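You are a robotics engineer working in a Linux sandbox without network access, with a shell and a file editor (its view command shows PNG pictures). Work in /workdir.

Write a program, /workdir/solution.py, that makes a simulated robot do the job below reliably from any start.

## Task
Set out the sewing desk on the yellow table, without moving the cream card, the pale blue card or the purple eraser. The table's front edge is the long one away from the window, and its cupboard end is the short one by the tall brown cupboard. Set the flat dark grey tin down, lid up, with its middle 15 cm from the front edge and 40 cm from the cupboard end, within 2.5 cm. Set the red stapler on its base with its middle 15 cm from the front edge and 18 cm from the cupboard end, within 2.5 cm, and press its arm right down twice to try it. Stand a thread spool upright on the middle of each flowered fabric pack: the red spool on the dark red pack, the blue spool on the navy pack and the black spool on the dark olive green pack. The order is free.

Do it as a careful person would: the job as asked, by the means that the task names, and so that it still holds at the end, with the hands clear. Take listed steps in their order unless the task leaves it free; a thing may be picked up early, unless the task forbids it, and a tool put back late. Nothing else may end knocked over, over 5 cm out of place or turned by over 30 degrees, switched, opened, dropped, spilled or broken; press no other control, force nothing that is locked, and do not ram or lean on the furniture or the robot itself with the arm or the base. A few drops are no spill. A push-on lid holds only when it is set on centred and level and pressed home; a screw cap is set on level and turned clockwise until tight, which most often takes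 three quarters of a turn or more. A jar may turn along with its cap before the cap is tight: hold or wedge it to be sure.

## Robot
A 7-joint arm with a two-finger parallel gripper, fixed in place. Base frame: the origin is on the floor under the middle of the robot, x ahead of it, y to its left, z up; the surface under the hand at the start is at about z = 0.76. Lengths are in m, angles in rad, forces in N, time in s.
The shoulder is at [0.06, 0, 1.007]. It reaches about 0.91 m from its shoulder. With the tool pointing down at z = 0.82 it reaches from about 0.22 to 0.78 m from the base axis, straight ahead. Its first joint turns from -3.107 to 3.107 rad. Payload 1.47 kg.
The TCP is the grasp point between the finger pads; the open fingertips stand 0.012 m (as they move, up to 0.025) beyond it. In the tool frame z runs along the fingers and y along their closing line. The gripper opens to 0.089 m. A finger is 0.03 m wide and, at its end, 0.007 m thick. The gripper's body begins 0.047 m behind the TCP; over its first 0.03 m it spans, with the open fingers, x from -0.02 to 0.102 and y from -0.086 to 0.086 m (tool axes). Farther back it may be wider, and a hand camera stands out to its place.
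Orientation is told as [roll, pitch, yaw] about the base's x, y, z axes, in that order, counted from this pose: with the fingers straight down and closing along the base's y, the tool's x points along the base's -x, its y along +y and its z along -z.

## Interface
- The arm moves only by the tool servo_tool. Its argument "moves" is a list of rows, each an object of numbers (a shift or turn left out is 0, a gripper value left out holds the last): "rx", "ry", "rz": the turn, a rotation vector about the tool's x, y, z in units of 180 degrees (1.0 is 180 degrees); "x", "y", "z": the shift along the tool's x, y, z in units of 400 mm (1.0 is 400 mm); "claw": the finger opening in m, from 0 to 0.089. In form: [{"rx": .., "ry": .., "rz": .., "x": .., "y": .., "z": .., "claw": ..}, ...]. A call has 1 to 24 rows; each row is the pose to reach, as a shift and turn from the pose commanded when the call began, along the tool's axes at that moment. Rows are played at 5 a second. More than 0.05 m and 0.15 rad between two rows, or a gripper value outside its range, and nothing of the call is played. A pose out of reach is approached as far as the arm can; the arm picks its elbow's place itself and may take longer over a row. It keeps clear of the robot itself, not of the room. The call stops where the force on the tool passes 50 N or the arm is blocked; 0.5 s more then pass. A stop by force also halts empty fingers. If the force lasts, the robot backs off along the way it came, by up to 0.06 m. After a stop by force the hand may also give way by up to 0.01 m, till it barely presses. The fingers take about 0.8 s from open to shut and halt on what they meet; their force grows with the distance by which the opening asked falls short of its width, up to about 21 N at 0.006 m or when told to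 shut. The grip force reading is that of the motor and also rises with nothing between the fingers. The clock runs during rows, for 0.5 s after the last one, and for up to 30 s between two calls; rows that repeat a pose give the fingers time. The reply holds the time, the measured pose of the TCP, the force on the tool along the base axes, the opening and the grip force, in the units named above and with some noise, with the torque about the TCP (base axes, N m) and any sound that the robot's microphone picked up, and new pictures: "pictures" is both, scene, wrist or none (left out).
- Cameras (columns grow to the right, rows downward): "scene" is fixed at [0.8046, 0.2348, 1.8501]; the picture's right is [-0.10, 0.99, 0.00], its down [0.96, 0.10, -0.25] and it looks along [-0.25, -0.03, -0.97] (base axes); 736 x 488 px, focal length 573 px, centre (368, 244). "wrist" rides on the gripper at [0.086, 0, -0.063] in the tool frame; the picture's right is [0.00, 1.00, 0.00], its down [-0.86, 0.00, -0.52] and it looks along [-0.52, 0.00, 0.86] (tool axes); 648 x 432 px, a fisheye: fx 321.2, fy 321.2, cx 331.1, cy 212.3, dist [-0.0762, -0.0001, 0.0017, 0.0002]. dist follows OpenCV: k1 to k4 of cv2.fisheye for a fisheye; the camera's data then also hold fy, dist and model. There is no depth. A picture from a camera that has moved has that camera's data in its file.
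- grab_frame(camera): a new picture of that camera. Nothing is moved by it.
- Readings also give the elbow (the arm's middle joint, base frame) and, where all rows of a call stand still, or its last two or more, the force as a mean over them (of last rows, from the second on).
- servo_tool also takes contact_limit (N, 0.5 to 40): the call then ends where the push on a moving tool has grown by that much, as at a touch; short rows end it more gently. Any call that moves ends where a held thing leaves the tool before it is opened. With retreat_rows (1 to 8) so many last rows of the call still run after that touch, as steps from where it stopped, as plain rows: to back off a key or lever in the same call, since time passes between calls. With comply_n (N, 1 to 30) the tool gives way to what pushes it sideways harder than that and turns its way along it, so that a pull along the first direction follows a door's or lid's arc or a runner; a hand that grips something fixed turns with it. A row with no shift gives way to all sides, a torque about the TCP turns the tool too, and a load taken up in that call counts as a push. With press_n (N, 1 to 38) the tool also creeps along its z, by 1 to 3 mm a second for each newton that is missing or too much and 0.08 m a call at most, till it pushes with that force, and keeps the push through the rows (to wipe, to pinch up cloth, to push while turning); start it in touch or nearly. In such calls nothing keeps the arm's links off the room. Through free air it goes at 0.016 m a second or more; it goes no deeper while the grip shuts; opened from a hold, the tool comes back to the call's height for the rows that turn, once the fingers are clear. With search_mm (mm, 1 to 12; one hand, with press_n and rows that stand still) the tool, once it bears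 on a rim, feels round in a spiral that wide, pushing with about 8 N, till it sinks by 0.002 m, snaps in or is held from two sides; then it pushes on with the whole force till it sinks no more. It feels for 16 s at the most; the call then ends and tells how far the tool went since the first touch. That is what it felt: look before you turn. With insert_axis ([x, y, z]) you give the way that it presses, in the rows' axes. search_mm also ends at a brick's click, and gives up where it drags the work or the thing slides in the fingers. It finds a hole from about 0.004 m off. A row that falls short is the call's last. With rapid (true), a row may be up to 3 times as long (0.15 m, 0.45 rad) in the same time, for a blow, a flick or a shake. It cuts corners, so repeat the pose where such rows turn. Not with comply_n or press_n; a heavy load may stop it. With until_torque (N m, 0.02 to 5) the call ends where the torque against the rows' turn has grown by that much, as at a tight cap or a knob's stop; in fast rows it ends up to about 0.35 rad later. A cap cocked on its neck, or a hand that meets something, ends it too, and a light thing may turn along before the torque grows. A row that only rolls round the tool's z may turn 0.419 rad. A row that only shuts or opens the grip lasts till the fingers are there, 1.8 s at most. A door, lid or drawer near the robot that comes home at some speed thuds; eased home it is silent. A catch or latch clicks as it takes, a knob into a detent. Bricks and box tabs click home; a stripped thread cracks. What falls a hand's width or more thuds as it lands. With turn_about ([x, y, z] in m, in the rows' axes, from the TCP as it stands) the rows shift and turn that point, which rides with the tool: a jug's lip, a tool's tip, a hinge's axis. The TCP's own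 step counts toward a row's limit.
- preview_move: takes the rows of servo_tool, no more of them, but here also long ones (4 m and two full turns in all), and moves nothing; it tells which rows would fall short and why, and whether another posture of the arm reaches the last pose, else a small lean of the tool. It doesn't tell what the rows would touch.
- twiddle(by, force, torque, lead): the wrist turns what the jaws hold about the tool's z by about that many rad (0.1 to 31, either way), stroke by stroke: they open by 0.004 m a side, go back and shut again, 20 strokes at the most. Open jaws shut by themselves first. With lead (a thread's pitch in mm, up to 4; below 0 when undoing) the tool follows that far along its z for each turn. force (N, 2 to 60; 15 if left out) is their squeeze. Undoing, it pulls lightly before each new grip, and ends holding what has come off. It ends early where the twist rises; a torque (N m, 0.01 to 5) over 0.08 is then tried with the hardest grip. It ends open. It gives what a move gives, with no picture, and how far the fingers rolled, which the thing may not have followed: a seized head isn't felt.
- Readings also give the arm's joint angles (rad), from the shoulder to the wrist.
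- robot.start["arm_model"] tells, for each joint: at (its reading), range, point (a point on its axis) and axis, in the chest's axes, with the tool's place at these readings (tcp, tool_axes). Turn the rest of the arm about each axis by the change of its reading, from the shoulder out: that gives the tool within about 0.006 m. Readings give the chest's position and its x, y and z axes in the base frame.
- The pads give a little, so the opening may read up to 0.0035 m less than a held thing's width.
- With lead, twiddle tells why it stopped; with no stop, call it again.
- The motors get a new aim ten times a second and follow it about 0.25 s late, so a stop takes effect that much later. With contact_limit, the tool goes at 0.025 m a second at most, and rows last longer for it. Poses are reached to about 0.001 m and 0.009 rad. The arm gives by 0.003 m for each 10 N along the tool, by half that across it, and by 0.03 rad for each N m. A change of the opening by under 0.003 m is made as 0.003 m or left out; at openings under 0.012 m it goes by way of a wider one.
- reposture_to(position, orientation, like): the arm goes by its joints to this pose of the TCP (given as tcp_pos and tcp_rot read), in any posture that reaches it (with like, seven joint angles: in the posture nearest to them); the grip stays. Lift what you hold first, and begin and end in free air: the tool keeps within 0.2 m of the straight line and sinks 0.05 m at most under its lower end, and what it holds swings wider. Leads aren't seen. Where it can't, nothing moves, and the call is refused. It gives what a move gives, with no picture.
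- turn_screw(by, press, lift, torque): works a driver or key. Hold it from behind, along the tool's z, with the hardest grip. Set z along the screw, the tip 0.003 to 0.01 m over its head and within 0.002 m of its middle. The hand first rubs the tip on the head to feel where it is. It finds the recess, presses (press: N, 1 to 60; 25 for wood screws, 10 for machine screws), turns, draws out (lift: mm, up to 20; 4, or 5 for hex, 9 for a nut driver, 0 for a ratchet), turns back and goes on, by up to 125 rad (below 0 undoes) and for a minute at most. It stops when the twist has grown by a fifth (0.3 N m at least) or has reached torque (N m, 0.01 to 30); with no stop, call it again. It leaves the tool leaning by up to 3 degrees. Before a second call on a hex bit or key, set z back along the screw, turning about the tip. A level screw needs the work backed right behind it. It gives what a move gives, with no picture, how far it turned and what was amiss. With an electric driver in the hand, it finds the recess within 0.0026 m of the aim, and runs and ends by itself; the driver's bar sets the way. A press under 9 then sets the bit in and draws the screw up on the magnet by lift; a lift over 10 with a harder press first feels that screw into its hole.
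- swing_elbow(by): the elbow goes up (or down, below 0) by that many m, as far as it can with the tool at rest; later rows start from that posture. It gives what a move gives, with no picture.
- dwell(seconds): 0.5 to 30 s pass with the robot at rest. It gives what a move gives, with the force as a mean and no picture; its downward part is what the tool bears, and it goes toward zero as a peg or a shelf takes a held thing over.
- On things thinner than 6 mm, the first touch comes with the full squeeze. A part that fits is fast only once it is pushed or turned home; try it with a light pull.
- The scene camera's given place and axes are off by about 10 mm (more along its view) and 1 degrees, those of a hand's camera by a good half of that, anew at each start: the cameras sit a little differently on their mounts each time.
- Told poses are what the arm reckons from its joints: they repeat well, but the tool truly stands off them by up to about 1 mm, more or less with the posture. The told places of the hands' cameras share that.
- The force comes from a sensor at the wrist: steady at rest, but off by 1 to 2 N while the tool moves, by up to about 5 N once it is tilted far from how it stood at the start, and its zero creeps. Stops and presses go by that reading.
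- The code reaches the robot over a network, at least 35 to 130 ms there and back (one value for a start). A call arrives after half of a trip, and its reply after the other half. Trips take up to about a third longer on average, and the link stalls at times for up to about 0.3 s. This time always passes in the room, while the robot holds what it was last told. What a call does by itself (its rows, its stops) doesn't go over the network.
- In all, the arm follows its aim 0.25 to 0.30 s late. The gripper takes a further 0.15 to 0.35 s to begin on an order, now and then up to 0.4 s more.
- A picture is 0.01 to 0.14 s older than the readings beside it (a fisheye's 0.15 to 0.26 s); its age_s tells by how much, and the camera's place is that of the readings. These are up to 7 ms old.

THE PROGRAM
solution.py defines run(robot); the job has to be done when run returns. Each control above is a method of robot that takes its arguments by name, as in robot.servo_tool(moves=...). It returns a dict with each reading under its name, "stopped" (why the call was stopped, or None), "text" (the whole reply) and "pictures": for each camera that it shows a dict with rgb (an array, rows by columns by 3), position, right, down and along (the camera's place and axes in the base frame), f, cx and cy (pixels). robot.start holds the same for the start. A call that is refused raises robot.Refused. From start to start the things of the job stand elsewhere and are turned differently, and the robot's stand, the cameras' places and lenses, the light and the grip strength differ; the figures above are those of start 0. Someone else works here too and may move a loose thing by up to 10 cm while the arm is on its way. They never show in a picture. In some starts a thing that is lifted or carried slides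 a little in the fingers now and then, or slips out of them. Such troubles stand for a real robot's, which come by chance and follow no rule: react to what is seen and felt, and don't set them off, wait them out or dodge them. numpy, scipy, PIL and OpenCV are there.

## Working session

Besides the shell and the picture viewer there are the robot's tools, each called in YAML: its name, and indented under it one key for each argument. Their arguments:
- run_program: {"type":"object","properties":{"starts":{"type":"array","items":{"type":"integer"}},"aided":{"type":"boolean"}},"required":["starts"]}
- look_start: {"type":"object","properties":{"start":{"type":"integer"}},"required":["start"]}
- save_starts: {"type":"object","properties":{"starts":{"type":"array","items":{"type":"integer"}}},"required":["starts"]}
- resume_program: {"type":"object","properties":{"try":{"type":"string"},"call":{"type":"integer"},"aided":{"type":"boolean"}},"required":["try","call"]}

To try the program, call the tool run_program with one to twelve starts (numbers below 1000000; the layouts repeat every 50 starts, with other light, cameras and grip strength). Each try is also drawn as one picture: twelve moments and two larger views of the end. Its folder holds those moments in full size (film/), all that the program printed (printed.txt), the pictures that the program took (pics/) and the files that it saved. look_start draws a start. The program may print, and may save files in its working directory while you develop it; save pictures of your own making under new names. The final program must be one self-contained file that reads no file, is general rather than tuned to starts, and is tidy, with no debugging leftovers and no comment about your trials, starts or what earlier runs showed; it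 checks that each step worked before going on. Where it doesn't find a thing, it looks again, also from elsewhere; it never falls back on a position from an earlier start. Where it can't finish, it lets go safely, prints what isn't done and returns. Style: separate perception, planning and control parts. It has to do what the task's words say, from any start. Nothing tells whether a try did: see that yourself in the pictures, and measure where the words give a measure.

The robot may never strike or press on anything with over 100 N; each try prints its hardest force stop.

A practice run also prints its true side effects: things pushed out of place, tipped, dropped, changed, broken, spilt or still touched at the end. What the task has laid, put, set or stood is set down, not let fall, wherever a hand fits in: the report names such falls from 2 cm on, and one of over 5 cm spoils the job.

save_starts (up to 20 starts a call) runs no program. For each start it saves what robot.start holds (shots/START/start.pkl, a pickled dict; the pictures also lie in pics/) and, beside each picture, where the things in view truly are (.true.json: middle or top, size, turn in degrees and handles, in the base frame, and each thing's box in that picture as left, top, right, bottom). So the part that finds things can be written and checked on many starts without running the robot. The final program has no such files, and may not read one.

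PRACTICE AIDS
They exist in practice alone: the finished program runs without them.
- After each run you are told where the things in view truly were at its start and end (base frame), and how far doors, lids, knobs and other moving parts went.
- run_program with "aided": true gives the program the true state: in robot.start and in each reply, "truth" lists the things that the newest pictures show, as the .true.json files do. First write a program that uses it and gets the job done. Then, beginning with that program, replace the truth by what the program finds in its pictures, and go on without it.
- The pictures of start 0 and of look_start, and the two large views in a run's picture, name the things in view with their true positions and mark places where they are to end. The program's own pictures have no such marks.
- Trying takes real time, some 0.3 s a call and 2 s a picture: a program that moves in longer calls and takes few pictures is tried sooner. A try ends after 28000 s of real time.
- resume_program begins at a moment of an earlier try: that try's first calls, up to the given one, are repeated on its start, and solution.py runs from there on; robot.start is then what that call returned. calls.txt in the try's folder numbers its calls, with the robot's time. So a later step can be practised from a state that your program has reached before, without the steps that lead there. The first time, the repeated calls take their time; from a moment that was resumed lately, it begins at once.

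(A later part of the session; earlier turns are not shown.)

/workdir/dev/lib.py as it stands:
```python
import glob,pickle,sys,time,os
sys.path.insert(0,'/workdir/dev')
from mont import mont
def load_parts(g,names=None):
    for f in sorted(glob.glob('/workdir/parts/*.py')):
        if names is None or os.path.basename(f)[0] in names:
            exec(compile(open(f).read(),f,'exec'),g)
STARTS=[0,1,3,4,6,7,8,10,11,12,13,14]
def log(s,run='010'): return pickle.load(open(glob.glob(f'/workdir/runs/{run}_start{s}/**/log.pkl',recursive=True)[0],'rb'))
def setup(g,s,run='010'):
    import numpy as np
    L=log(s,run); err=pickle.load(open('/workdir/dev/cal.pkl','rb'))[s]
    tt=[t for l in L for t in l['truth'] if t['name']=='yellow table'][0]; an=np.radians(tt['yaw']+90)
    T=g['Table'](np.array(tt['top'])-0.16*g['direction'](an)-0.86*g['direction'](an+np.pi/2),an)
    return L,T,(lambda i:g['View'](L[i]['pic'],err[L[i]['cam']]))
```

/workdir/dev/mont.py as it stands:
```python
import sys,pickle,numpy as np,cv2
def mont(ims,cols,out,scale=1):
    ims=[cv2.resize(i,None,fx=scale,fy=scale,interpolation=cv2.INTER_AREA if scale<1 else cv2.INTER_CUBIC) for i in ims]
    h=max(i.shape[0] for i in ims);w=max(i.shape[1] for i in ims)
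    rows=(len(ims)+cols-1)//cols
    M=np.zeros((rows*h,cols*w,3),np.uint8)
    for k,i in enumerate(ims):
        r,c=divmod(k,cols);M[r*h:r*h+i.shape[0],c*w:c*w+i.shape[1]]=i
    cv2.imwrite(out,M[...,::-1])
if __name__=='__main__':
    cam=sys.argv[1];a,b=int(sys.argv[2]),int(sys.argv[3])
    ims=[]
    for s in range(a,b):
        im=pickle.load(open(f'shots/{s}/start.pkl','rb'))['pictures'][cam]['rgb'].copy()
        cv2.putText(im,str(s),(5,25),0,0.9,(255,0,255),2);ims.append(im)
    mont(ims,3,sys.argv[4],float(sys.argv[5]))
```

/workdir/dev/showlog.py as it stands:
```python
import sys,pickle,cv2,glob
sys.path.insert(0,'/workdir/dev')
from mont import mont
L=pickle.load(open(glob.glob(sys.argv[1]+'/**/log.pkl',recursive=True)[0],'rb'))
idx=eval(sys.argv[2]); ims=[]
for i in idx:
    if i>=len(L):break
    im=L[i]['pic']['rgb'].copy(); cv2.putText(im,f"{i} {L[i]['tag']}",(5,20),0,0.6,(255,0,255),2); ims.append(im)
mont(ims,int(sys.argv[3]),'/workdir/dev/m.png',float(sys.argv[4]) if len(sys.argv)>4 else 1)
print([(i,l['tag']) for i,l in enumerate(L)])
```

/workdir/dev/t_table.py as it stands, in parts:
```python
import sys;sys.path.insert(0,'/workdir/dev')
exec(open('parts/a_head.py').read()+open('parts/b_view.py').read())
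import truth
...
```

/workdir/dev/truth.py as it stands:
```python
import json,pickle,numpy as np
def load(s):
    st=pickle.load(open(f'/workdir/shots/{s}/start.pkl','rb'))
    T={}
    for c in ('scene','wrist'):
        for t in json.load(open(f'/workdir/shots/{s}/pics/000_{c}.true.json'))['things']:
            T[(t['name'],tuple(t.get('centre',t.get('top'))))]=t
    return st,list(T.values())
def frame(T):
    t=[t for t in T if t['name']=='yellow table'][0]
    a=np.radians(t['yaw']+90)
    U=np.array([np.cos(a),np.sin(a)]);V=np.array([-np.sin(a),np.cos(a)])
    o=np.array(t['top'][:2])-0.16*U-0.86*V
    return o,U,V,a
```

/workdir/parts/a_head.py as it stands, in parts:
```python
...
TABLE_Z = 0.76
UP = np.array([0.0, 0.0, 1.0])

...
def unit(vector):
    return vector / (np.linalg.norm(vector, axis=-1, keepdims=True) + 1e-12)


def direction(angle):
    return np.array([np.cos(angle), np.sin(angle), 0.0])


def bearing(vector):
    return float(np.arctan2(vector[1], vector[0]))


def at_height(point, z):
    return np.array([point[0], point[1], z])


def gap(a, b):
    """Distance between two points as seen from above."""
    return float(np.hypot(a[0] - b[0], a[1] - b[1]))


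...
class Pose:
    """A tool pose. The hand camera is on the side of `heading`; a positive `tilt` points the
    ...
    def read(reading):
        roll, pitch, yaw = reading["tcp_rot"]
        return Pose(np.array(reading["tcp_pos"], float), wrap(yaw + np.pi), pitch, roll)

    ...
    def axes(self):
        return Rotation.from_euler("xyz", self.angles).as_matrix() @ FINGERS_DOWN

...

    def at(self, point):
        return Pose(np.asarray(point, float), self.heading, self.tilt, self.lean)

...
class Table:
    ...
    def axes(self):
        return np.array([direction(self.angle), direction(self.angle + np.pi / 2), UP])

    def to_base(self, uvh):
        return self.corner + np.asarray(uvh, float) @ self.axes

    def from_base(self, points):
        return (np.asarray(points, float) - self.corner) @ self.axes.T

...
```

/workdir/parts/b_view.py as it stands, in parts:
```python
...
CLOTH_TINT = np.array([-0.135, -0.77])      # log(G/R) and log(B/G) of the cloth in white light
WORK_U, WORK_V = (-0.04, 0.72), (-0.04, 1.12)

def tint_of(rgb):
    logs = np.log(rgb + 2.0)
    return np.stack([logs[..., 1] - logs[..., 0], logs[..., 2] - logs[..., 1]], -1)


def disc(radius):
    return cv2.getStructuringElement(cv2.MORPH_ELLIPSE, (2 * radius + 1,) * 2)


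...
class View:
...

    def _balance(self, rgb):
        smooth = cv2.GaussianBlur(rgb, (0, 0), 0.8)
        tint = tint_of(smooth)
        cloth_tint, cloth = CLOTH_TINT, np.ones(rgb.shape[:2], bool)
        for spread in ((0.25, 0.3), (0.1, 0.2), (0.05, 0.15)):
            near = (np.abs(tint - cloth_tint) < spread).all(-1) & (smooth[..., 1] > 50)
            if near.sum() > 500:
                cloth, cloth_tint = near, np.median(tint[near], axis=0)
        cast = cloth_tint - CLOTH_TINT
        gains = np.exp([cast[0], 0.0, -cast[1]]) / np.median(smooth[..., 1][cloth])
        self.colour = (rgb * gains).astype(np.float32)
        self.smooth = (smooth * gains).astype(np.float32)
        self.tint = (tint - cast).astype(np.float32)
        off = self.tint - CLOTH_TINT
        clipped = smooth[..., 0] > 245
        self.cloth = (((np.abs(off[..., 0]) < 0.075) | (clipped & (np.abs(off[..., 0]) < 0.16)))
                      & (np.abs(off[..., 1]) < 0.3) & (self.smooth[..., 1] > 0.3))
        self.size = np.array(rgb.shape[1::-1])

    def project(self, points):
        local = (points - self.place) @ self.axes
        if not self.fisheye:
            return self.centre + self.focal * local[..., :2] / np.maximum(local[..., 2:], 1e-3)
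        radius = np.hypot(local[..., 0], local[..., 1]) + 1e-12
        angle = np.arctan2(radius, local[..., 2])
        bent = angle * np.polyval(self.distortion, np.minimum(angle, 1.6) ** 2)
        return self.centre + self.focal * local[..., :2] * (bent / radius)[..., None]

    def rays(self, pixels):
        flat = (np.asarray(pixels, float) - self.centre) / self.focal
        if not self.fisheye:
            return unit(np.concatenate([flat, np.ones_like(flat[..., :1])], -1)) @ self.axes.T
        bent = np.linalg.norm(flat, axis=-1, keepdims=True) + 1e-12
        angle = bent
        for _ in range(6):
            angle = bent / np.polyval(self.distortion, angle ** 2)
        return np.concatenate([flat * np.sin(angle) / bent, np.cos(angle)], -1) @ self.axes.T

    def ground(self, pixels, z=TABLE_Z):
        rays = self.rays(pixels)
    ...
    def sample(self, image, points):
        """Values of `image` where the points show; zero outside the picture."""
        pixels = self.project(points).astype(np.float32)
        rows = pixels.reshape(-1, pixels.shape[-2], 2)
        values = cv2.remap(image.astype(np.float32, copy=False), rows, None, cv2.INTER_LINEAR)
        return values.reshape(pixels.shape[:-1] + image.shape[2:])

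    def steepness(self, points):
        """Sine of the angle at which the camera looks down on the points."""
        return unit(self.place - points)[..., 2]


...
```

View /workdir/dev/m.png

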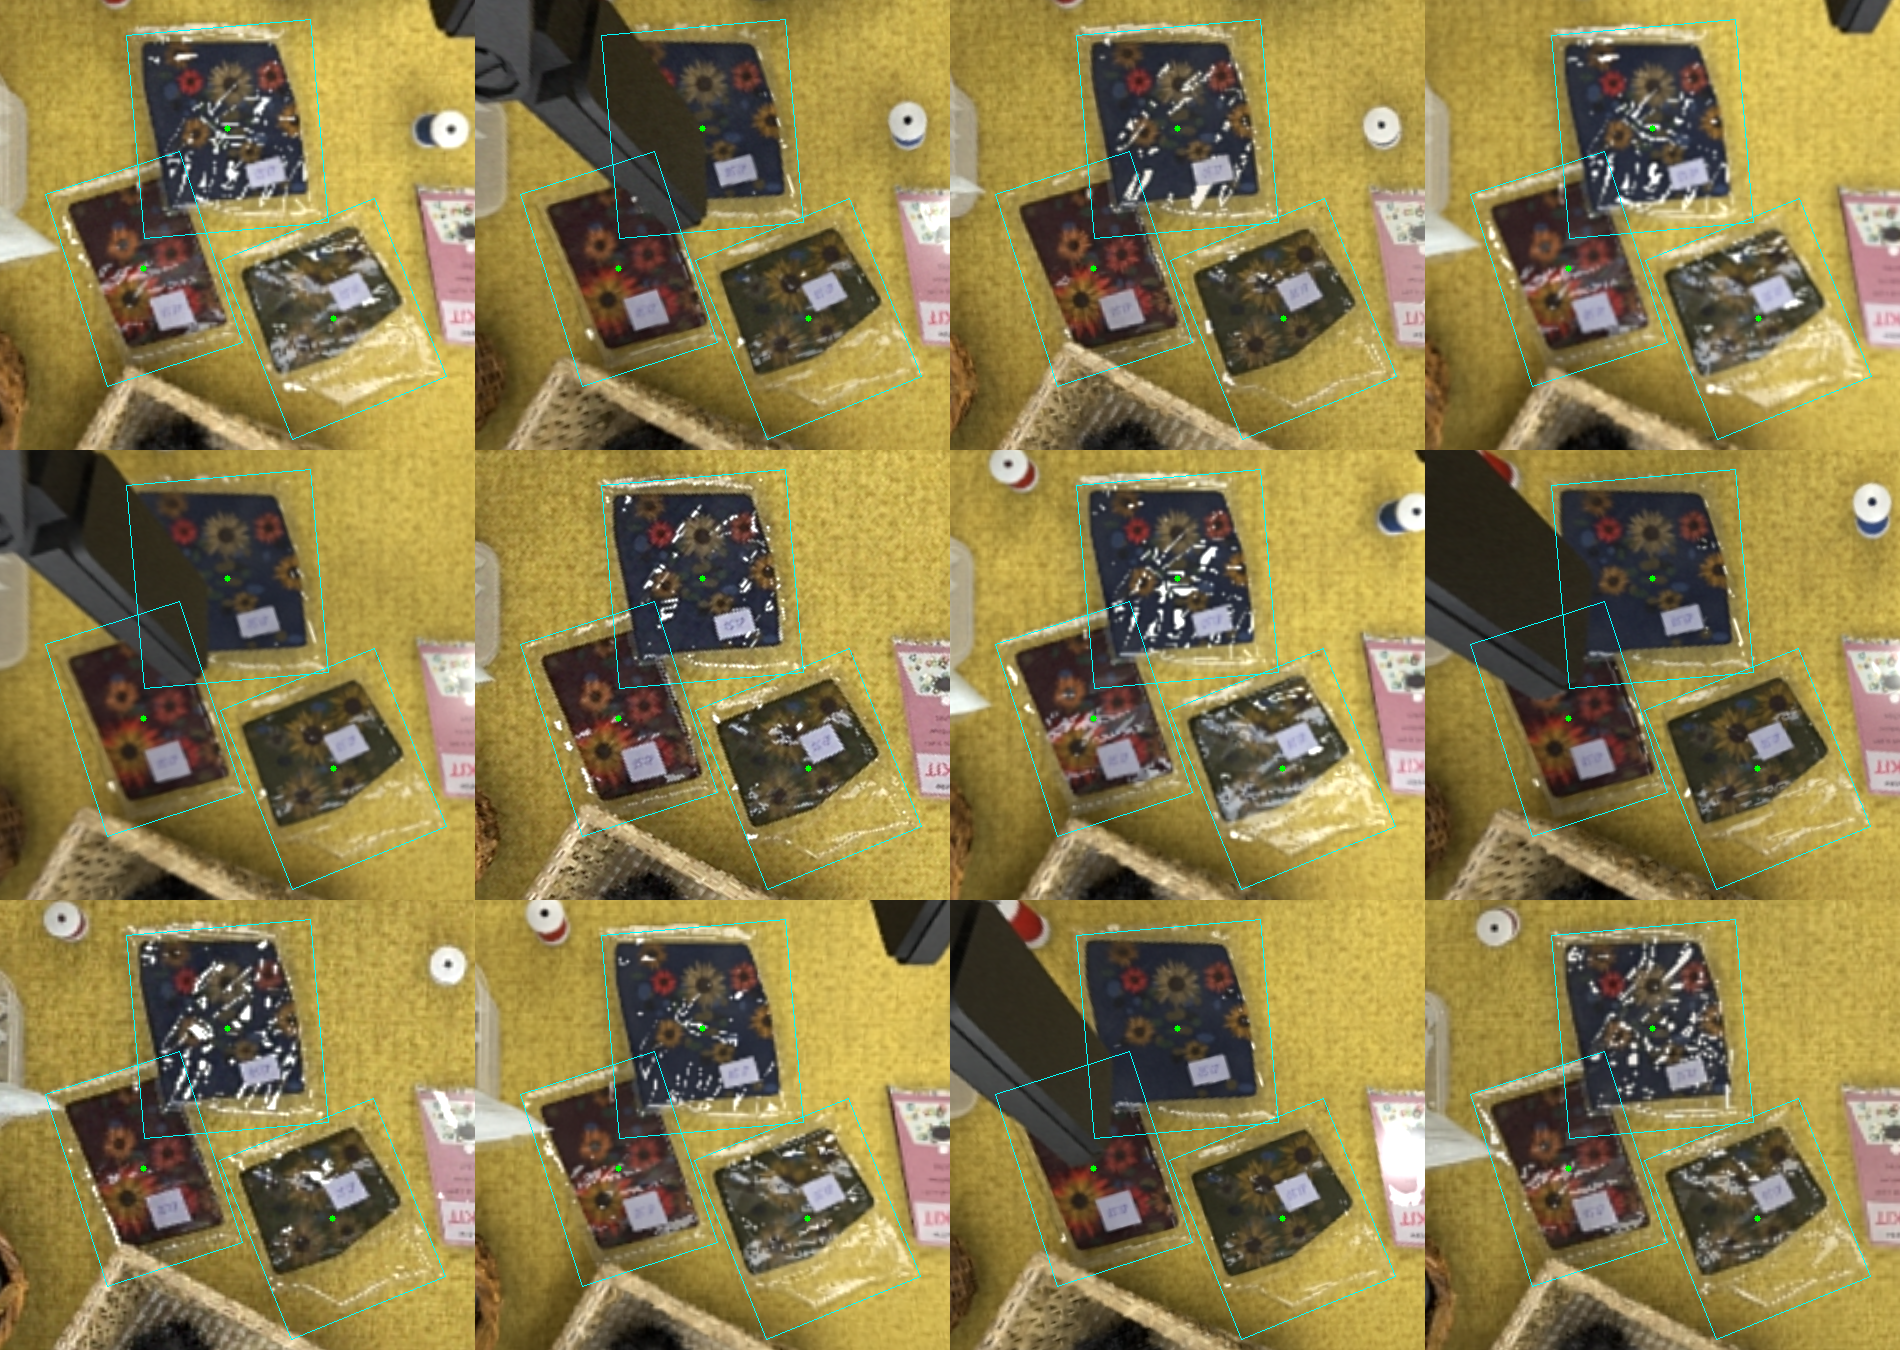

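```bash
cd /workdir && cat > dev/t_col2.py <<'E'
import sys;sys.path.insert(0,'/workdir/dev')
from lib import *
load_parts(globals(),'ab')
from collections import defaultdict
S=defaultdict(list)
def rect(c,yaw,l,w,z,off=0):
    x,y=np.meshgrid(np.linspace(-l/2,l/2,7)+off,np.linspace(-w/2,w/2,5))
    a=np.radians(yaw); return at_height(c,z)+x.reshape(-1,1)*direction(a)+y.reshape(-1,1)*direction(a+np.pi/2)
for s in STARTS:
    L,T,V=setup(globals(),s)
    for i in range(1,9):
        v=V(i)
        sp=[t for t in L[i]['truth'] if t['name']=='thread spool']
        allsp=sorted({tuple(t['centre'][:2]) for l in L[1:6] for t in l['truth'] if t['name']=='thread spool'},key=lambda c:T.from_base([*c,0])[1])
        def add(k,P):
            px=v.project(P)
            ok=(px>5).all(1)&(px<v.size-5).all(1)&(v.steepness(P)>0.6)
            if v.fisheye: ok&=(px[:,1]<255)
            if ok.all(): S[k].append(np.concatenate([v.sample(v.tint,P[None])[0],v.sample(v.smooth,P[None])[0].max(-1,keepdims=True)],1))
        for t in L[i]['truth']:
            n=t['name']
            if 'centre' not in t: continue
            c=np.array(t['centre'])
            if n=='button tin': add('tin',rect(c,t['yaw'],.11,.05,.794))
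            if n=='stapler': add('stapler',rect(c,t['yaw'],.09,.016,.813))
            if n=='eraser': add('er+',rect(c,t['yaw'],.008,.01,.772,.022));add('er-',rect(c,t['yaw'],.008,.01,.772,-.022))
            if 'gift' in n: add(n,rect(c,t['yaw'],.09,.06,.761))
            if 'fabric' in n: add(n,rect(c,t['yaw'],.05,.06,c[2]+.006))
            if n=='thread spool':
                an=np.linspace(0,6.28,12); add('flange',at_height(c,.803)+.0085*np.array([direction(a) for a in an]))
                k=int(np.argmin([gap(c,x) for x in allsp])); b=bearing(v.place-c)
                if v.steepness(c)<0.87: add(f'thread{k}',np.array([at_height(c,z)+.0125*direction(b+a) for a in(-.4,0,.4) for z in (.775,.78,.785)]))
for k in sorted(S):
    A=np.concatenate(S[k]); print(f'{k:18s}{len(S[k]):3d}',*[np.round(np.percentile(A[:,j],[1,10,50,90,99]),2) for j in range(3)])
E
python3 dev/t_col2.py; python3 dev/showlog.py runs/010_start7 "[9,10,11,15,16,17,21,22,24,25,26,31]" 4 0.75
```

```text
blue gift card     27 [-0.01  0.12  0.12  0.13  0.14] [-0.06  0.04  0.06  0.08  0.1 ] [0.51 1.25 1.32 1.38 1.42]
cream gift card    35 [-0.13 -0.06 -0.05  0.    0.01] [-0.2  -0.18 -0.17 -0.03  0.01] [1.02 1.18 1.34 1.43 1.56]
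er+                35 [-0.04 -0.03 -0.01  0.    0.01] [-0.13 -0.1  -0.07 -0.04 -0.02] [0.84 0.99 1.19 1.34 1.48]
er-                34 [-0.39 -0.36 -0.26 -0.17 -0.11] [0.18 0.27 0.42 0.58 0.7 ] [0.48 0.6  0.75 0.93 1.07]
flange            170 [-0.12 -0.02 -0.    0.01  0.05] [-0.14 -0.08 -0.04 -0.02 -0.  ] [1.08 1.25 1.42 1.53 1.62]
navy fabric pack   43 [-0.43 -0.14  0.01  0.07  0.12] [-0.37 -0.22  0.04  0.16  0.27] [0.29 0.32 0.48 0.96 1.28]
olive fabric pack  61 [-0.19 -0.14 -0.07 -0.    0.03] [-0.66 -0.52 -0.23  0.01  0.15] [0.28 0.35 0.65 1.14 1.33]
red fabric pack    36 [-0.78 -0.6  -0.33 -0.05 -0.  ] [-0.7  -0.57 -0.09  0.07  0.12] [0.26 0.32 0.58 0.93 1.11]
stapler            40 [-0.97 -0.89 -0.75 -0.12  0.01] [-0.23 -0.11 -0.07 -0.02  0.02] [0.73 0.87 1.01 1.22 1.62]
thread0             3 [-1.26 -1.23 -1.11 -0.95 -0.86] [-1.17 -0.88 -0.78 -0.58 -0.55] [0.48 0.5  0.57 0.64 0.72]
thread1            35 [0.06 0.18 0.27 0.35 0.39] [0.04 0.14 0.26 0.35 0.39] [0.26 0.31 0.42 0.51 0.55]
thread2            39 [-0.21 -0.15 -0.13 -0.1  -0.07] [-0.66 -0.53 -0.42 -0.36 -0.27] [0.18 0.2  0.23 0.25 0.29]
tin                28 [-0.04 -0.02 -0.01  0.01  0.03] [-0.19 -0.17 -0.13 -0.04  0.03] [0.29 0.43 0.49 1.19 1.53]
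[(0, 'start'), (1, 'v0'), (2, 's0'), (3, 'v1'), (4, 'v2'), (5, 'v3'), (6, 's3'), (7, 'v4'), (8, 'v5'), (9, 'pre stapler'), (10, 'grip'), (11, 'lift'), (12, 'carry'), (13, 'set'), (14, 'left'), (15, 'pre button tin'), (16, 'grip'), (17, 'lift'), (18, 'carry'), (19, 'set'), (20, 'left'), (21, 'pre thread spool'), (22, 'grip'), (23, 'lift'), (24, 'carry'), (25, 'set'), (26, 'left'), (27, 'pre thread spool'), (28, 'grip'), (29, 'lift'), (30, 'carry'), (31, 'set'), (32, 'left'), (33, 'end'), (34, 'end')]
```

View /workdir/dev/m.png

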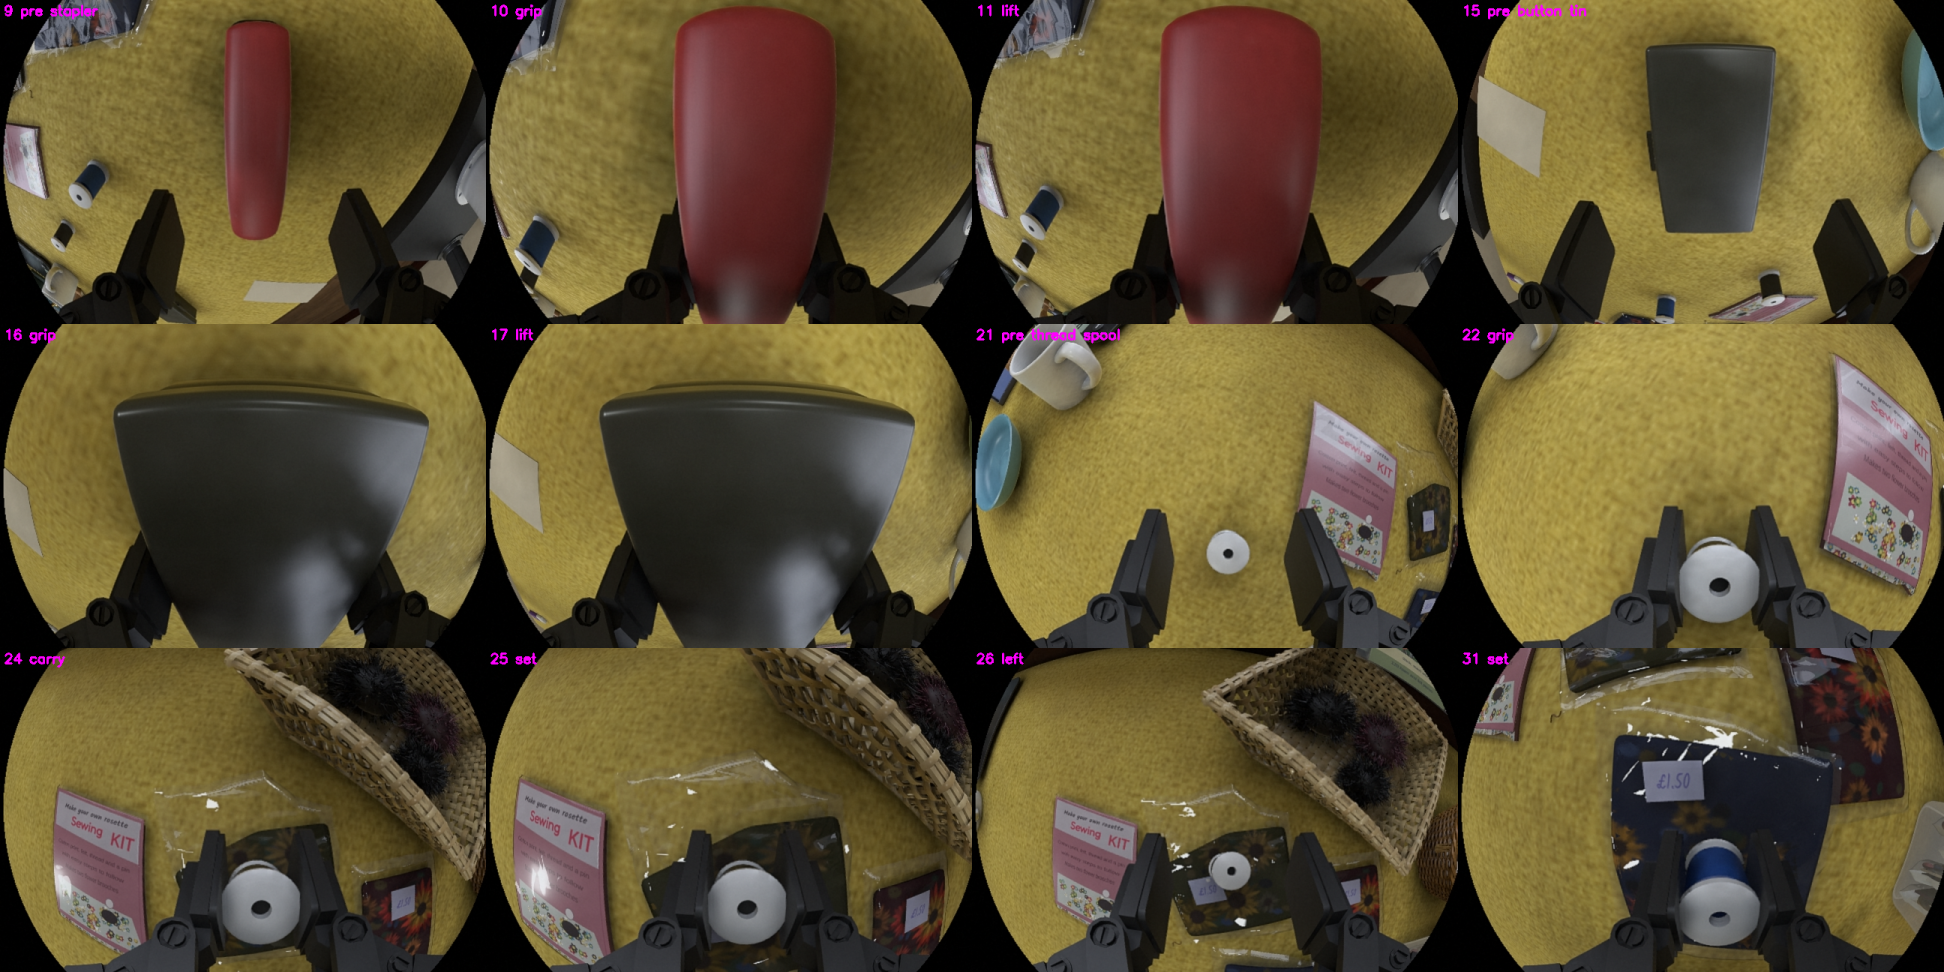

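```bash
cd /workdir && python3 - <<'E'
import sys;sys.path.insert(0,'/workdir/dev')
from lib import *
load_parts(globals(),'ab')
ims=[]
for s in (0,3,4,7,10,13):
    L,T,V=setup(globals(),s)
    for name in('stapler','button tin'):
      best=[]
      for i in [1,3,4,5,7,8,9,15,21]:
        v=V(i); t=[t for t in L[i]['truth'] if t['name']==name]
        if not t: continue
        t=t[0]; c=np.array(t['centre']); a=np.radians(t['yaw']); d=unit(v.place-c); px=v.project(c)
        if px[1]>330 or px[0]<70 or px[0]>580 or px[1]<30: continue
        best.append((abs(d@direction(a+np.pi/2))-0.6*np.linalg.norm(v.place-c),i,c,a))
      if not best: continue
      _,i,c,a=max(best,key=lambda b:b[0]); v=V(i)
      x,z=np.meshgrid(np.arange(-.1,.1,.0004),np.arange(.09,-.03,-.0004))
      G=at_height(c,.76)+x[...,None]*direction(a)+z[...,None]*UP
      im=np.clip(v.sample(v.colour,G)*190,0,255).astype(np.uint8).copy()
      for zz in np.arange(0,.07,.01): cv2.line(im,(0,int((.09-zz)/.0004)),(15,int((.09-zz)/.0004)),(0,0,255),1)
      for xx in (-.075,0,.075): cv2.line(im,(int((xx+.1)/.0004),280),(int((xx+.1)/.0004),300),(0,0,255),1)
      cv2.putText(im,f"{s} {i} st{v.steepness(c):.2f}",(20,20),0,.6,(255,0,255),2)
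      ims.append(im)
mont(ims,4,'dev/m.png',1)
E
```

```text
(no output)
```

View /workdir/dev/m.png

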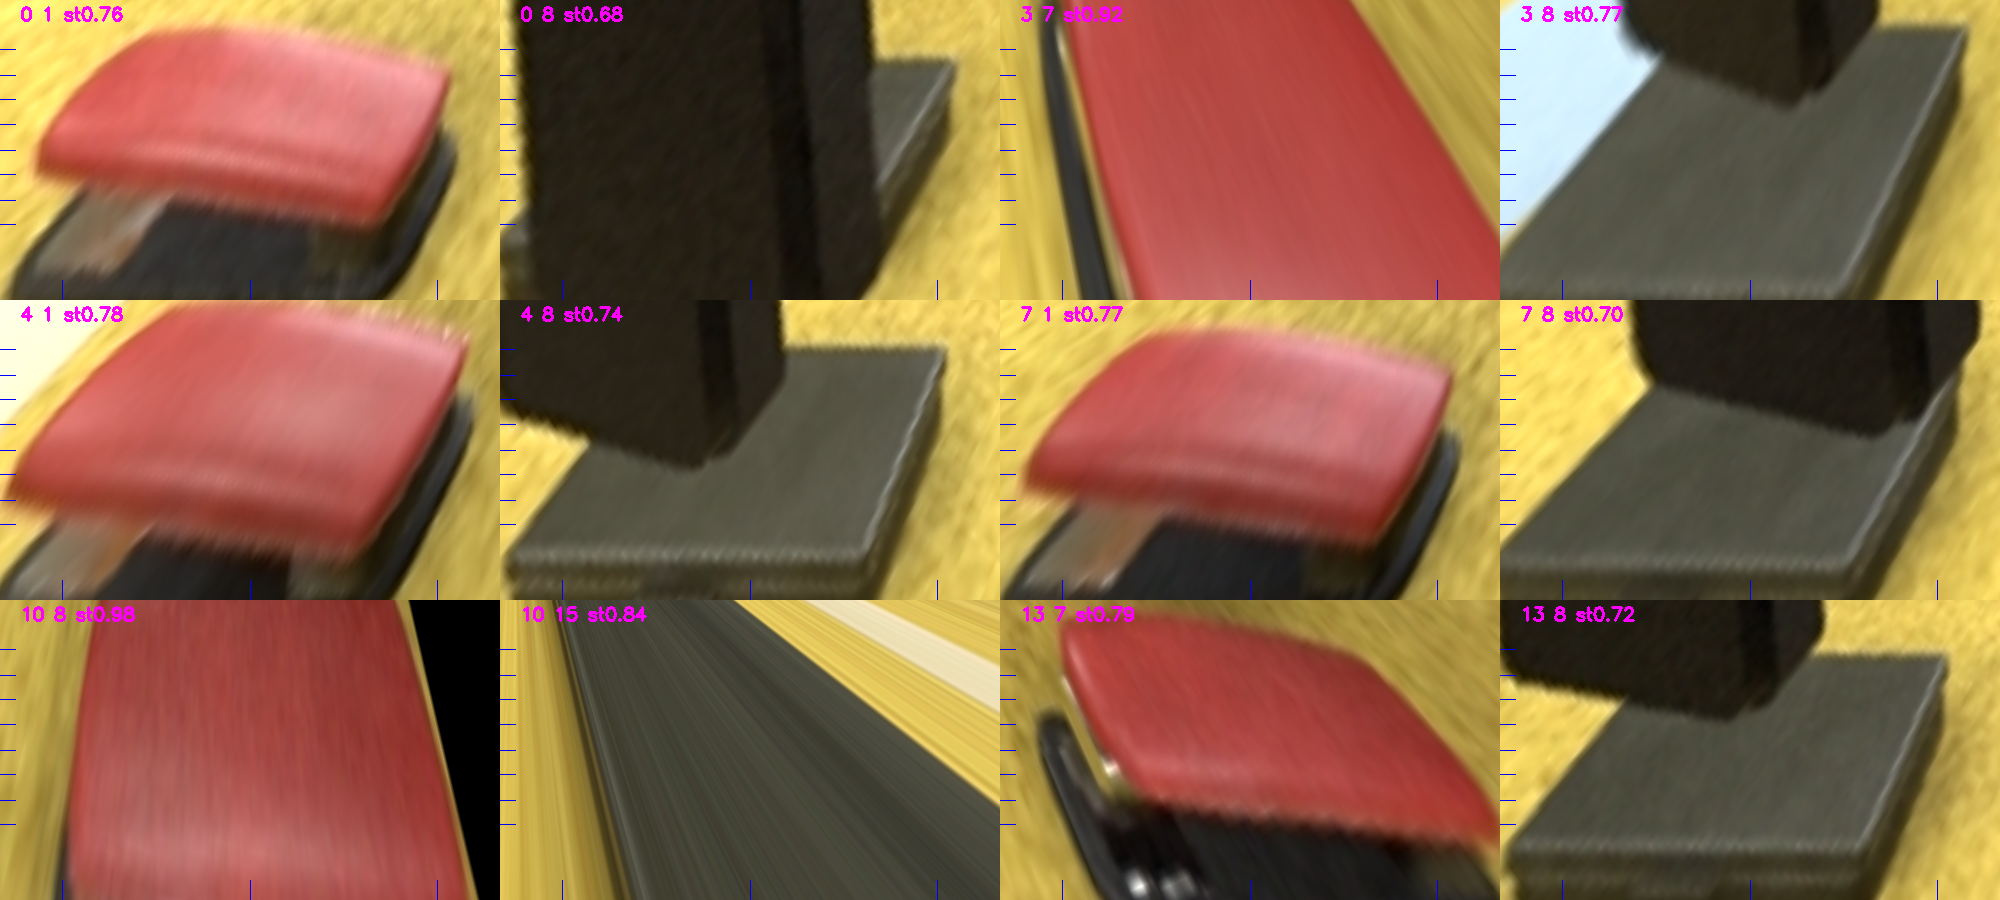

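```bash
cd /workdir && python3 - <<'E'
import re
p='parts/a_head.py'; s=open(p).read()
s+='''

def block(x, y, z):
    """The corners of a box that spans the given ranges."""
    return np.array(list(itertools.product(x, y, z)), float)


def fingertip_reach(opening):
    """How far the fingertips stand beyond the TCP."""
    return float(np.interp(opening, [0.0, 0.03, 0.06, 0.07, 0.089], [0.0245, 0.0248, 0.021, 0.018, 0.012]))


def finger_parts(opening):
    """Convex parts of both fingers in the tool frame."""
    tip, pad = fingertip_reach(opening), opening / 2
    finger = np.vstack([block((-0.015, 0.015), (pad, pad + 0.007), [tip]),
                        block((-0.015, 0.015), (pad, pad + 0.018), [tip - 0.042])])
    knuckle = np.vstack([block((-0.016, 0.016), (pad, pad + 0.018), [tip - 0.04]),
                         block((-0.02, 0.02), (pad - 0.004, pad + 0.04), (tip - 0.056, -0.06))])
    return [part * [1, side, 1] for part in (finger, knuckle) for side in (1, -1)]
'''
s=s.replace('''    def at(self, point):
        return Pose(np.asarray''','''    def to_base(self, points):
        return self.point + np.asarray(points, float) @ self.axes.T

    def at(self, point):
        return Pose(np.asarray''')
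open(p,'w').write(s)
p='parts/b_view.py'; s=open(p).read()
a=s.index('    def _balance'); b=s.index('    def project')
s=s[:a]+'''    def _balance(self, rgb):
        smooth = cv2.GaussianBlur(rgb, (0, 0), 0.8)
        tint = tint_of(smooth)
        cloth_tint, cloth = CLOTH_TINT, np.ones(rgb.shape[:2], bool)
        for spread in ((0.25, 0.3), (0.1, 0.2), (0.05, 0.15)):
            near = (np.abs(tint - cloth_tint) < spread).all(-1) & (smooth[..., 1] > 50)
            if near.sum() > 500:
                cloth, cloth_tint = near, np.median(tint[near], axis=0)
        cast = cloth_tint - CLOTH_TINT
        gains = np.exp([cast[0], 0.0, -cast[1]]) / np.median(smooth[..., 1][cloth])
        self.colour = (rgb * gains).astype(np.float32)
        self.shades = shades_of(tint - cast, (smooth * gains).max(-1), smooth[..., 0] > 245)
        self.size = np.array(rgb.shape[1::-1])
        if self.fisheye:
            rows, cols = np.indices(rgb.shape[:2])
            self.shades[np.hypot(cols - self.centre[0], rows - self.centre[1]) > 0.97 * self.focal[0]] = HIDDEN

    @property
    def cloth(self):
        return self.shades == CLOTH

    def hide(self, points, margin=3):
        """Marks what lies behind the convex hull of the points as not seen."""
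        hull = cv2.convexHull(np.round(self.project(points)).astype(np.int32))
        cv2.fillConvexPoly(self.shades, hull, HIDDEN)
        cv2.polylines(self.shades, [hull], True, HIDDEN, 2 * margin)

    def hide_robot(self, tool, opening, elbow):
        for part in finger_parts(opening):
            self.hide(tool.to_base(part), 8 if self.fisheye else 3)
        if self.fisheye:
            self.hide(tool.to_base(block(np.linspace(-0.03, 0.022, 4), np.linspace(-0.07, 0.07, 9), [-0.044])))
            return
        ball = 0.075 * unit(block((-1, 0, 1), (-1, 0, 1), (-1, 0, 1)))
        joints = [SHOULDER, elbow, tool.to_base([0, 0, -0.25]), tool.to_base([0.02, 0, -0.09])]
        for a, b in zip(joints, joints[1:]):
            self.hide(np.vstack([a + ball, b + ball]))

'''+s[b:]
s=s.replace('''def disc(radius):''','''def shades_of(tint, light, clipped):
    """Sorts pixels by their tint and by their light, which is about 1.15 on the cloth."""
    green, blue = tint[..., 0], tint[..., 1]
    off_green, off_blue = np.abs(green - CLOTH_TINT[0]), np.abs(blue - CLOTH_TINT[1])
    neutral = (np.abs(green + 0.01) < 0.09) & (-0.27 < blue) & (blue < 0.1)
    rules = {
        CLOTH: (off_green < np.where(clipped, 0.16, 0.075)) & (off_blue < 0.32) & (light > 0.52),
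        WHITE: neutral & (light > 0.85),
        GREY: neutral,
        PURPLE: (green < -0.1) & (blue > 0.2),
        BLUE: (green > -0.1) & (blue > 0.08) & (light < 0.9),
        RED: green < 0.4 * np.minimum(blue, 0) - 0.3,
        PINK: (green < -0.1) & (blue > -0.25),
        DIM: (green > -0.35) & (light <= 0.52),
    }
    return np.select(list(rules.values()), list(rules), OTHER).astype(np.uint8)


def disc(radius):''')
s=s.replace("WORK_U, WORK_V =","SHADES = HIDDEN, CLOTH, WHITE, GREY, DIM, RED, PINK, BLUE, PURPLE, OTHER = range(10)\nWORK_U, WORK_V =")
open(p,'w').write(s)
p='parts/a_head.py'; s=open(p).read()
s=s.replace("UP = np.array","SHOULDER = np.array([0.06, 0.0, 1.007])\nUP = np.array")
open(p,'w').write(s)
p='dev/lib.py'; s=open(p).read()
s=s.replace("    return L,T,(lambda i:g['View'](L[i]['pic'],err[L[i]['cam']]))","""    def V(i):
        v=g['View'](L[i]['pic'],err[L[i]['cam']]); r=L[i].get('reading')
        if r: v.hide_robot(g['Pose'].read(r),r['gripper_width'],np.array(r['elbow']))
        return v
    return L,T,V
PAL=[(255,0,255),(230,200,60),(255,255,255),(110,110,110),(50,60,10),(220,0,0),(255,150,170),(20,50,220),(140,0,200),(0,200,160)]
def shadeim(v):
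    import numpy as np
    return np.array(PAL,np.uint8)[v.shades]
""")
open(p,'w').write(s)
E
python3 - <<'E'
import sys;sys.path.insert(0,'/workdir/dev')
from lib import *
print(log(0)[1]['reading'].keys())
load_parts(globals(),'ab')
ims=[]
for s,idx in ((3,(3,4,2)),(7,(7,9,24)),(12,(3,15,27))):
    L,T,V=setup(globals(),s)
    for i in idx:
        v=V(i); im=shadeim(v); h=v.shades==0; im[h]=(0.25*im[h]+0.75*np.clip(L[i]['pic']['rgb'][h]*1.5,0,255)); ims.append(im[:432,:660])
mont(ims,3,'dev/m.png',1)
E
```

```text
dict_keys(['stopped', 'text', 't', 'tcp_pos', 'tcp_rot', 'ft_force', 'mean force', 'wrist_torque', 'gripper_width', 'finger_force', 'joint angles', 'elbow', "joints allow a turn about the tool's z of", 'chest position', 'chest axes'])
```

View /workdir/dev/m.png

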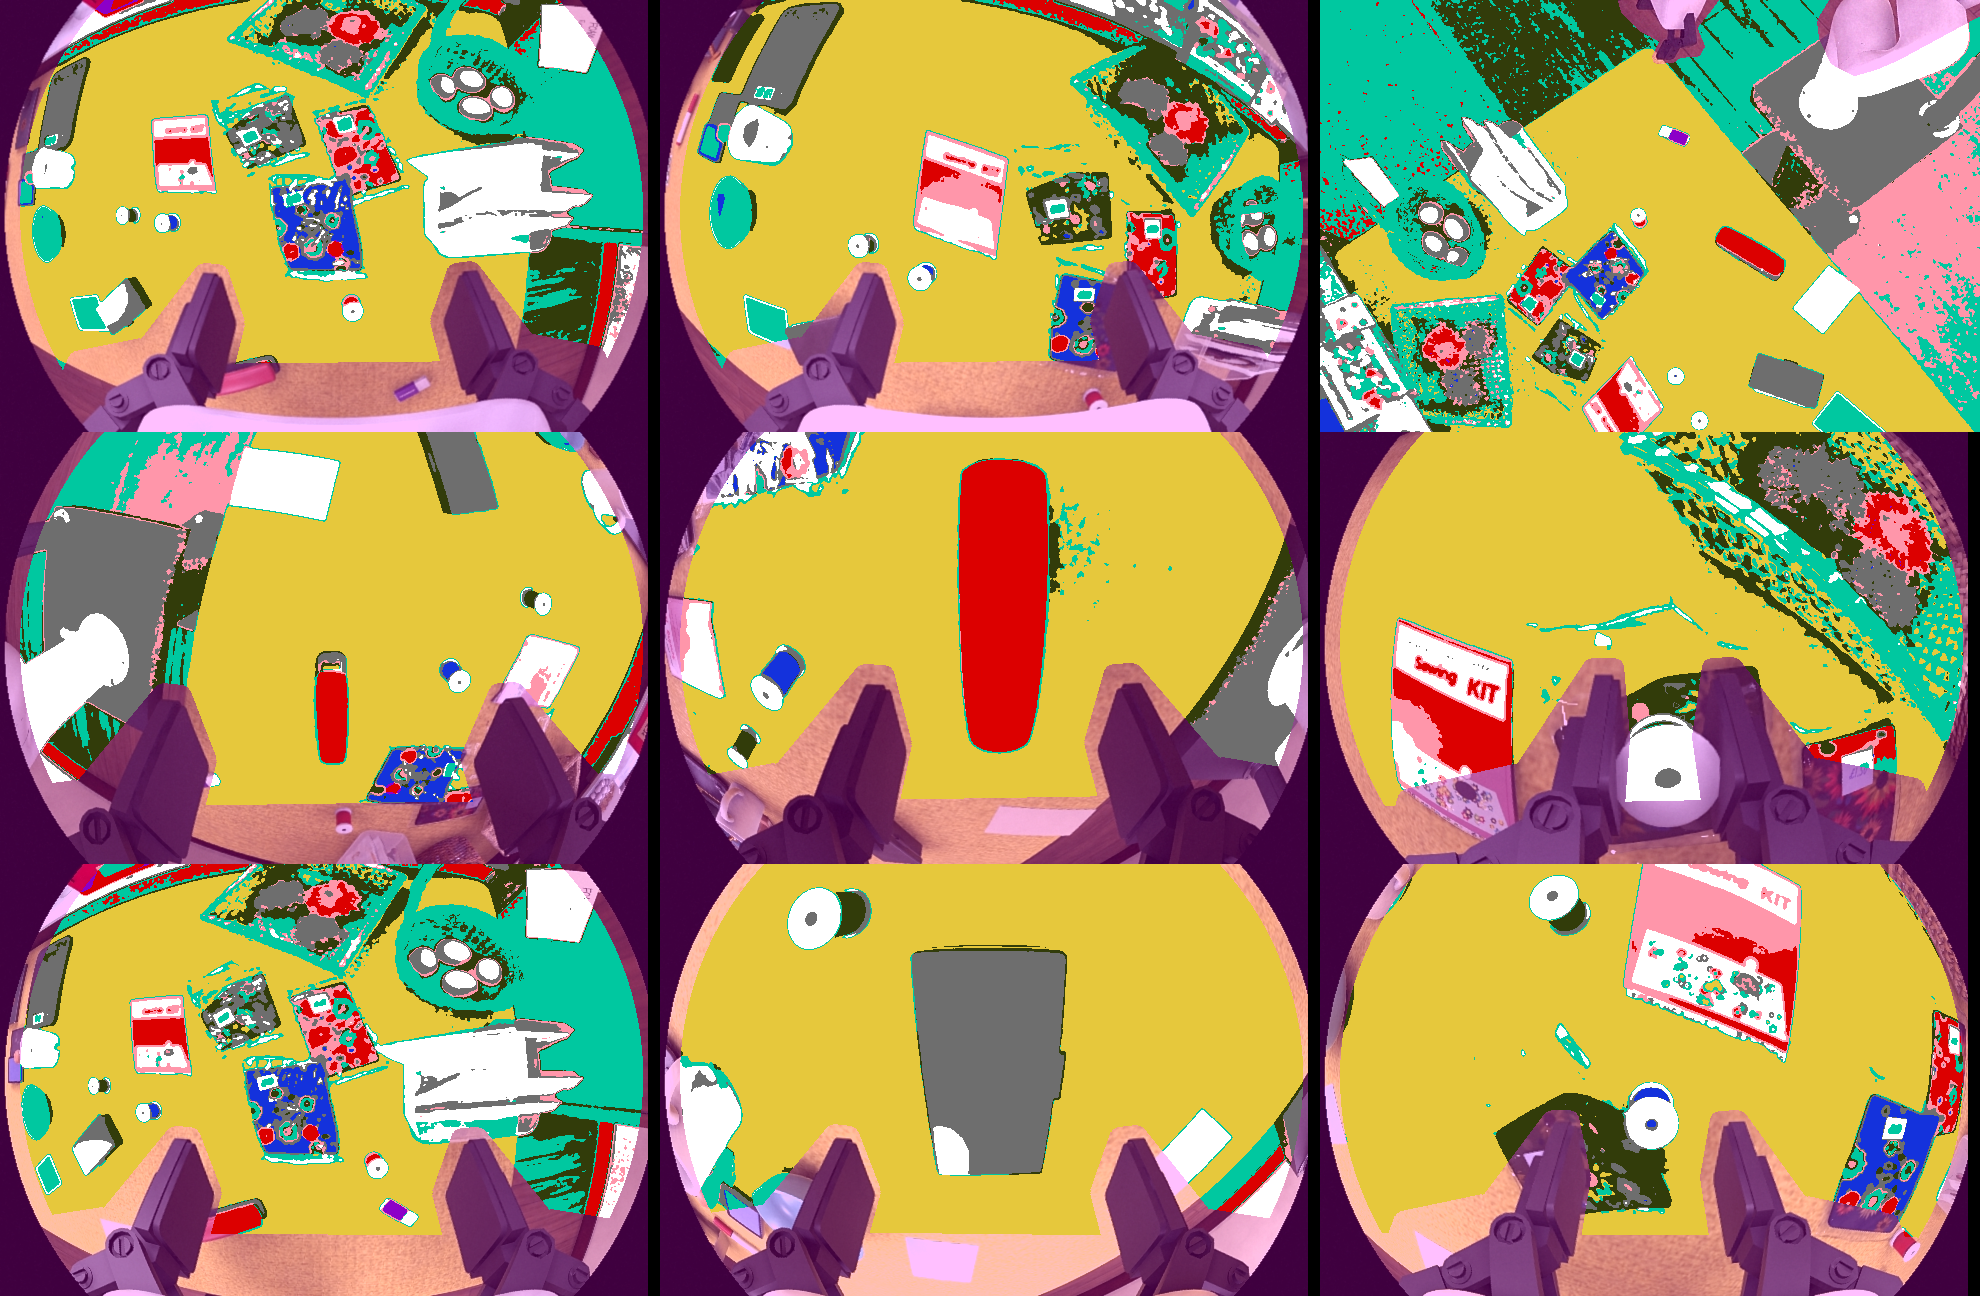

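```bash
cd /workdir && python3 - <<'E'
import sys;sys.path.insert(0,'/workdir/dev')
from truth import *
import numpy as np
for s in range(0,50,7):
    st,T=load(s); print(s,st['chest position'],st['pictures']['wrist']['f'],st['pictures']['wrist']['cx'],st['pictures']['wrist']['cy'],st['tcp_pos'],st['pictures']['wrist']['position'])
print(st['arm_model']); print(st.keys()); print(st["joints allow a turn about the tool's z of"] if "joints allow a turn about the tool's z of" in st else None)
import lib
for t in lib.log(1)[3]['truth']: print(t['name'],t.get('centre'),t.get('size'),t.get('yaw'),t.get('tilt'),t.get('foot_top_z'))
E
cat > dev/t_fuse.py <<'E'
import sys;sys.path.insert(0,'/workdir/dev')
from lib import *
load_parts(globals(),'ab')
ims=[]
for name in('red','navy','olive'):
    acc=[]
    for s in STARTS:
        L,T,V=setup(globals(),s)
        t=[t for t in L[3]['truth'] if t['name']==name+' fabric pack'][0]; c=np.array(t['centre']); a=np.radians(t['yaw'])
        x,y=np.meshgrid(np.arange(-.1,.1,.00033),np.arange(.1,-.1,-.00033))
        G=c+0.004*UP+x[...,None]*direction(a)+y[...,None]*direction(a+np.pi/2)
        for i in (3,4):
            v=V(i); im=v.sample(v.colour,G); im[v.sample(v.shades==0,G)>0]=np.nan; acc.append(im)
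    im=np.clip(np.nanpercentile(np.array(acc),35,axis=0)*220,0,255).astype(np.uint8).copy()
    for k in range(-9,10):
        p=int(303+k*0.01/.00033); col=(0,255,255) if k%5==0 else (0,120,120)
        for j in range(-9,10): cv2.circle(im,(p,int(303+j*0.01/.00033)),2 if k%5==0 and j%5==0 else 1,(0,255,255),-1)
    ims.append(im)
mont(ims,3,'dev/m.png',1)
E
python3 dev/t_fuse.py 2>/dev/null
```

```text
0 [-0.0003, 0.0001, 1.0071] 321.2 331.1 212.3 [0.3898, 0.3649, 1.0754] [0.3032 0.365  1.1394]
7 [0.0001, 0.0001, 1.0069] 321.2 331.1 212.3 [0.4034, 0.0179, 1.0875] [0.3158 0.0184 1.151 ]
14 [0.0, -0.0001, 1.007] 321.2 331.1 212.3 [0.3898, 0.0358, 1.0682] [0.3041 0.0354 1.132 ]
21 [0.0002, -0.0, 1.0071] 321.2 331.1 212.3 [0.3315, -0.4024, 1.0946] [ 0.246  -0.4023  1.1586]
28 [0.0002, -0.0, 1.0071] 321.2 331.1 212.3 [0.506, -0.0263, 1.028] [ 0.4195 -0.0264  1.0921]
35 [0.0, 0.0001, 1.0068] 321.2 331.1 212.3 [0.433, -0.1636, 1.0439] [ 0.3464 -0.1633  1.1077]
42 [0.0001, -0.0001, 1.0069] 321.2 331.1 212.3 [0.3781, 0.3769, 1.0861] [0.2925 0.3771 1.1498]
49 [0.0, 0.0003, 1.007] 321.2 331.1 212.3 [0.4075, -0.1556, 1.1] [ 0.3218 -0.1558  1.1639]
{'at': [-0.64054, -0.33091, 0.1782, 1.98863, 0.05777, 1.47864, 2.66425], 'range': [[-3.05433, 3.05433], [-2.02458, 2.05949], [-3.05433, 3.05433], [-0.05236, 3.15905], [-3.05433, 3.05433], [-1.65806, 3.10669], [-3.05433, 3.05433]], 'point': [[0.06, 0.0, 0.0], [0.06, 0.0, 0.0], [-0.0163, 0.0569, 0.2771], [0.0284, 0.0352, 0.2939], [0.3397, -0.1207, 0.3396], [0.3397, -0.1207, 0.3396], [0.4073, -0.1556, 0.2427]], 'axis': [[0.0, 0.0, 1.0], [0.5976, 0.8018, 0.0], [-0.2606, 0.1942, 0.9457], [0.4537, 0.8893, -0.0576], [0.8846, -0.4572, -0.0914], [0.4591, 0.8884, -0.0001], [0.0005, -0.0003, -1.0]], 'slides': [False, False, False, False, False, False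, False], 'tcp': [0.4074, -0.1557, 0.0929], 'tool_axes': [[-1.0, -0.0003, -0.0005], [-0.0003, 1.0, -0.0003], [0.0005, -0.0003, -1.0]]}
dict_keys(['stopped', 'text', 't', 'tcp_pos', 'tcp_rot', 'ft_force', 'wrist_torque', 'gripper_width', 'finger_force', 'joint angles', 'elbow', 'chest position', 'chest axes', 'pictures', 'arm_model'])
None
button tin [0.527, 0.475, 0.771] [0.128, 0.064, 0.022] -55.0 0 [0.76, 0.782]
yellow table None [1.56, 0.28] -90.0 None None
stapler [0.378, 0.256, 0.776] [0.15, 0.038, 0.032] -70.0 0 [0.76, 0.792]
stapler arm [0.379, 0.255, 0.801] None None None None
thread spool [0.546, -0.093, 0.781] [0.028, 0.028, 0.043] -88.0 0 [0.76, 0.803]
red fabric pack [0.725, -0.035, 0.766] [0.113, 0.161, 0.012] -72.0 0 [0.76, 0.773]
thread spool [0.568, 0.247, 0.781] [0.028, 0.028, 0.043] 158.0 0 [0.76, 0.803]
navy fabric pack [0.613, 0.032, 0.773] [0.148, 0.163, 0.012] -85.0 6 [0.758, 0.789]
thread spool [0.714, 0.393, 0.781] [0.028, 0.028, 0.043] -36.0 0 [0.76, 0.803]
olive fabric pack [0.765, 0.116, 0.766] [0.133, 0.154, 0.012] -68.0 0 [0.76, 0.773]
cream gift card [0.327, 0.535, 0.76] [0.115, 0.076, 0.001] -147.0 0 [0.76, 0.761]
blue gift card [0.282, 0.683, 0.76] [0.115, 0.076, 0.001] -127.0 0 [0.76, 0.761]
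eraser [0.436, -0.117, 0.766] [0.062, 0.022, 0.012] 77.0 0 [0.76, 0.772]
colouring kit [0.663, -0.184, 0.891] [0.213, 0.024, 0.258] -91.0 15 [0.742, 1.039]
scratch art kit [0.634, -0.218, 0.867] [0.166, 0.024, 0.208] -91.0 8 [0.762, 0.972]
handwritten price card [0.809, -0.253, 1.021] [0.14, 0.161, 0.001] -90.0 90 [0.936, 1.107]
```

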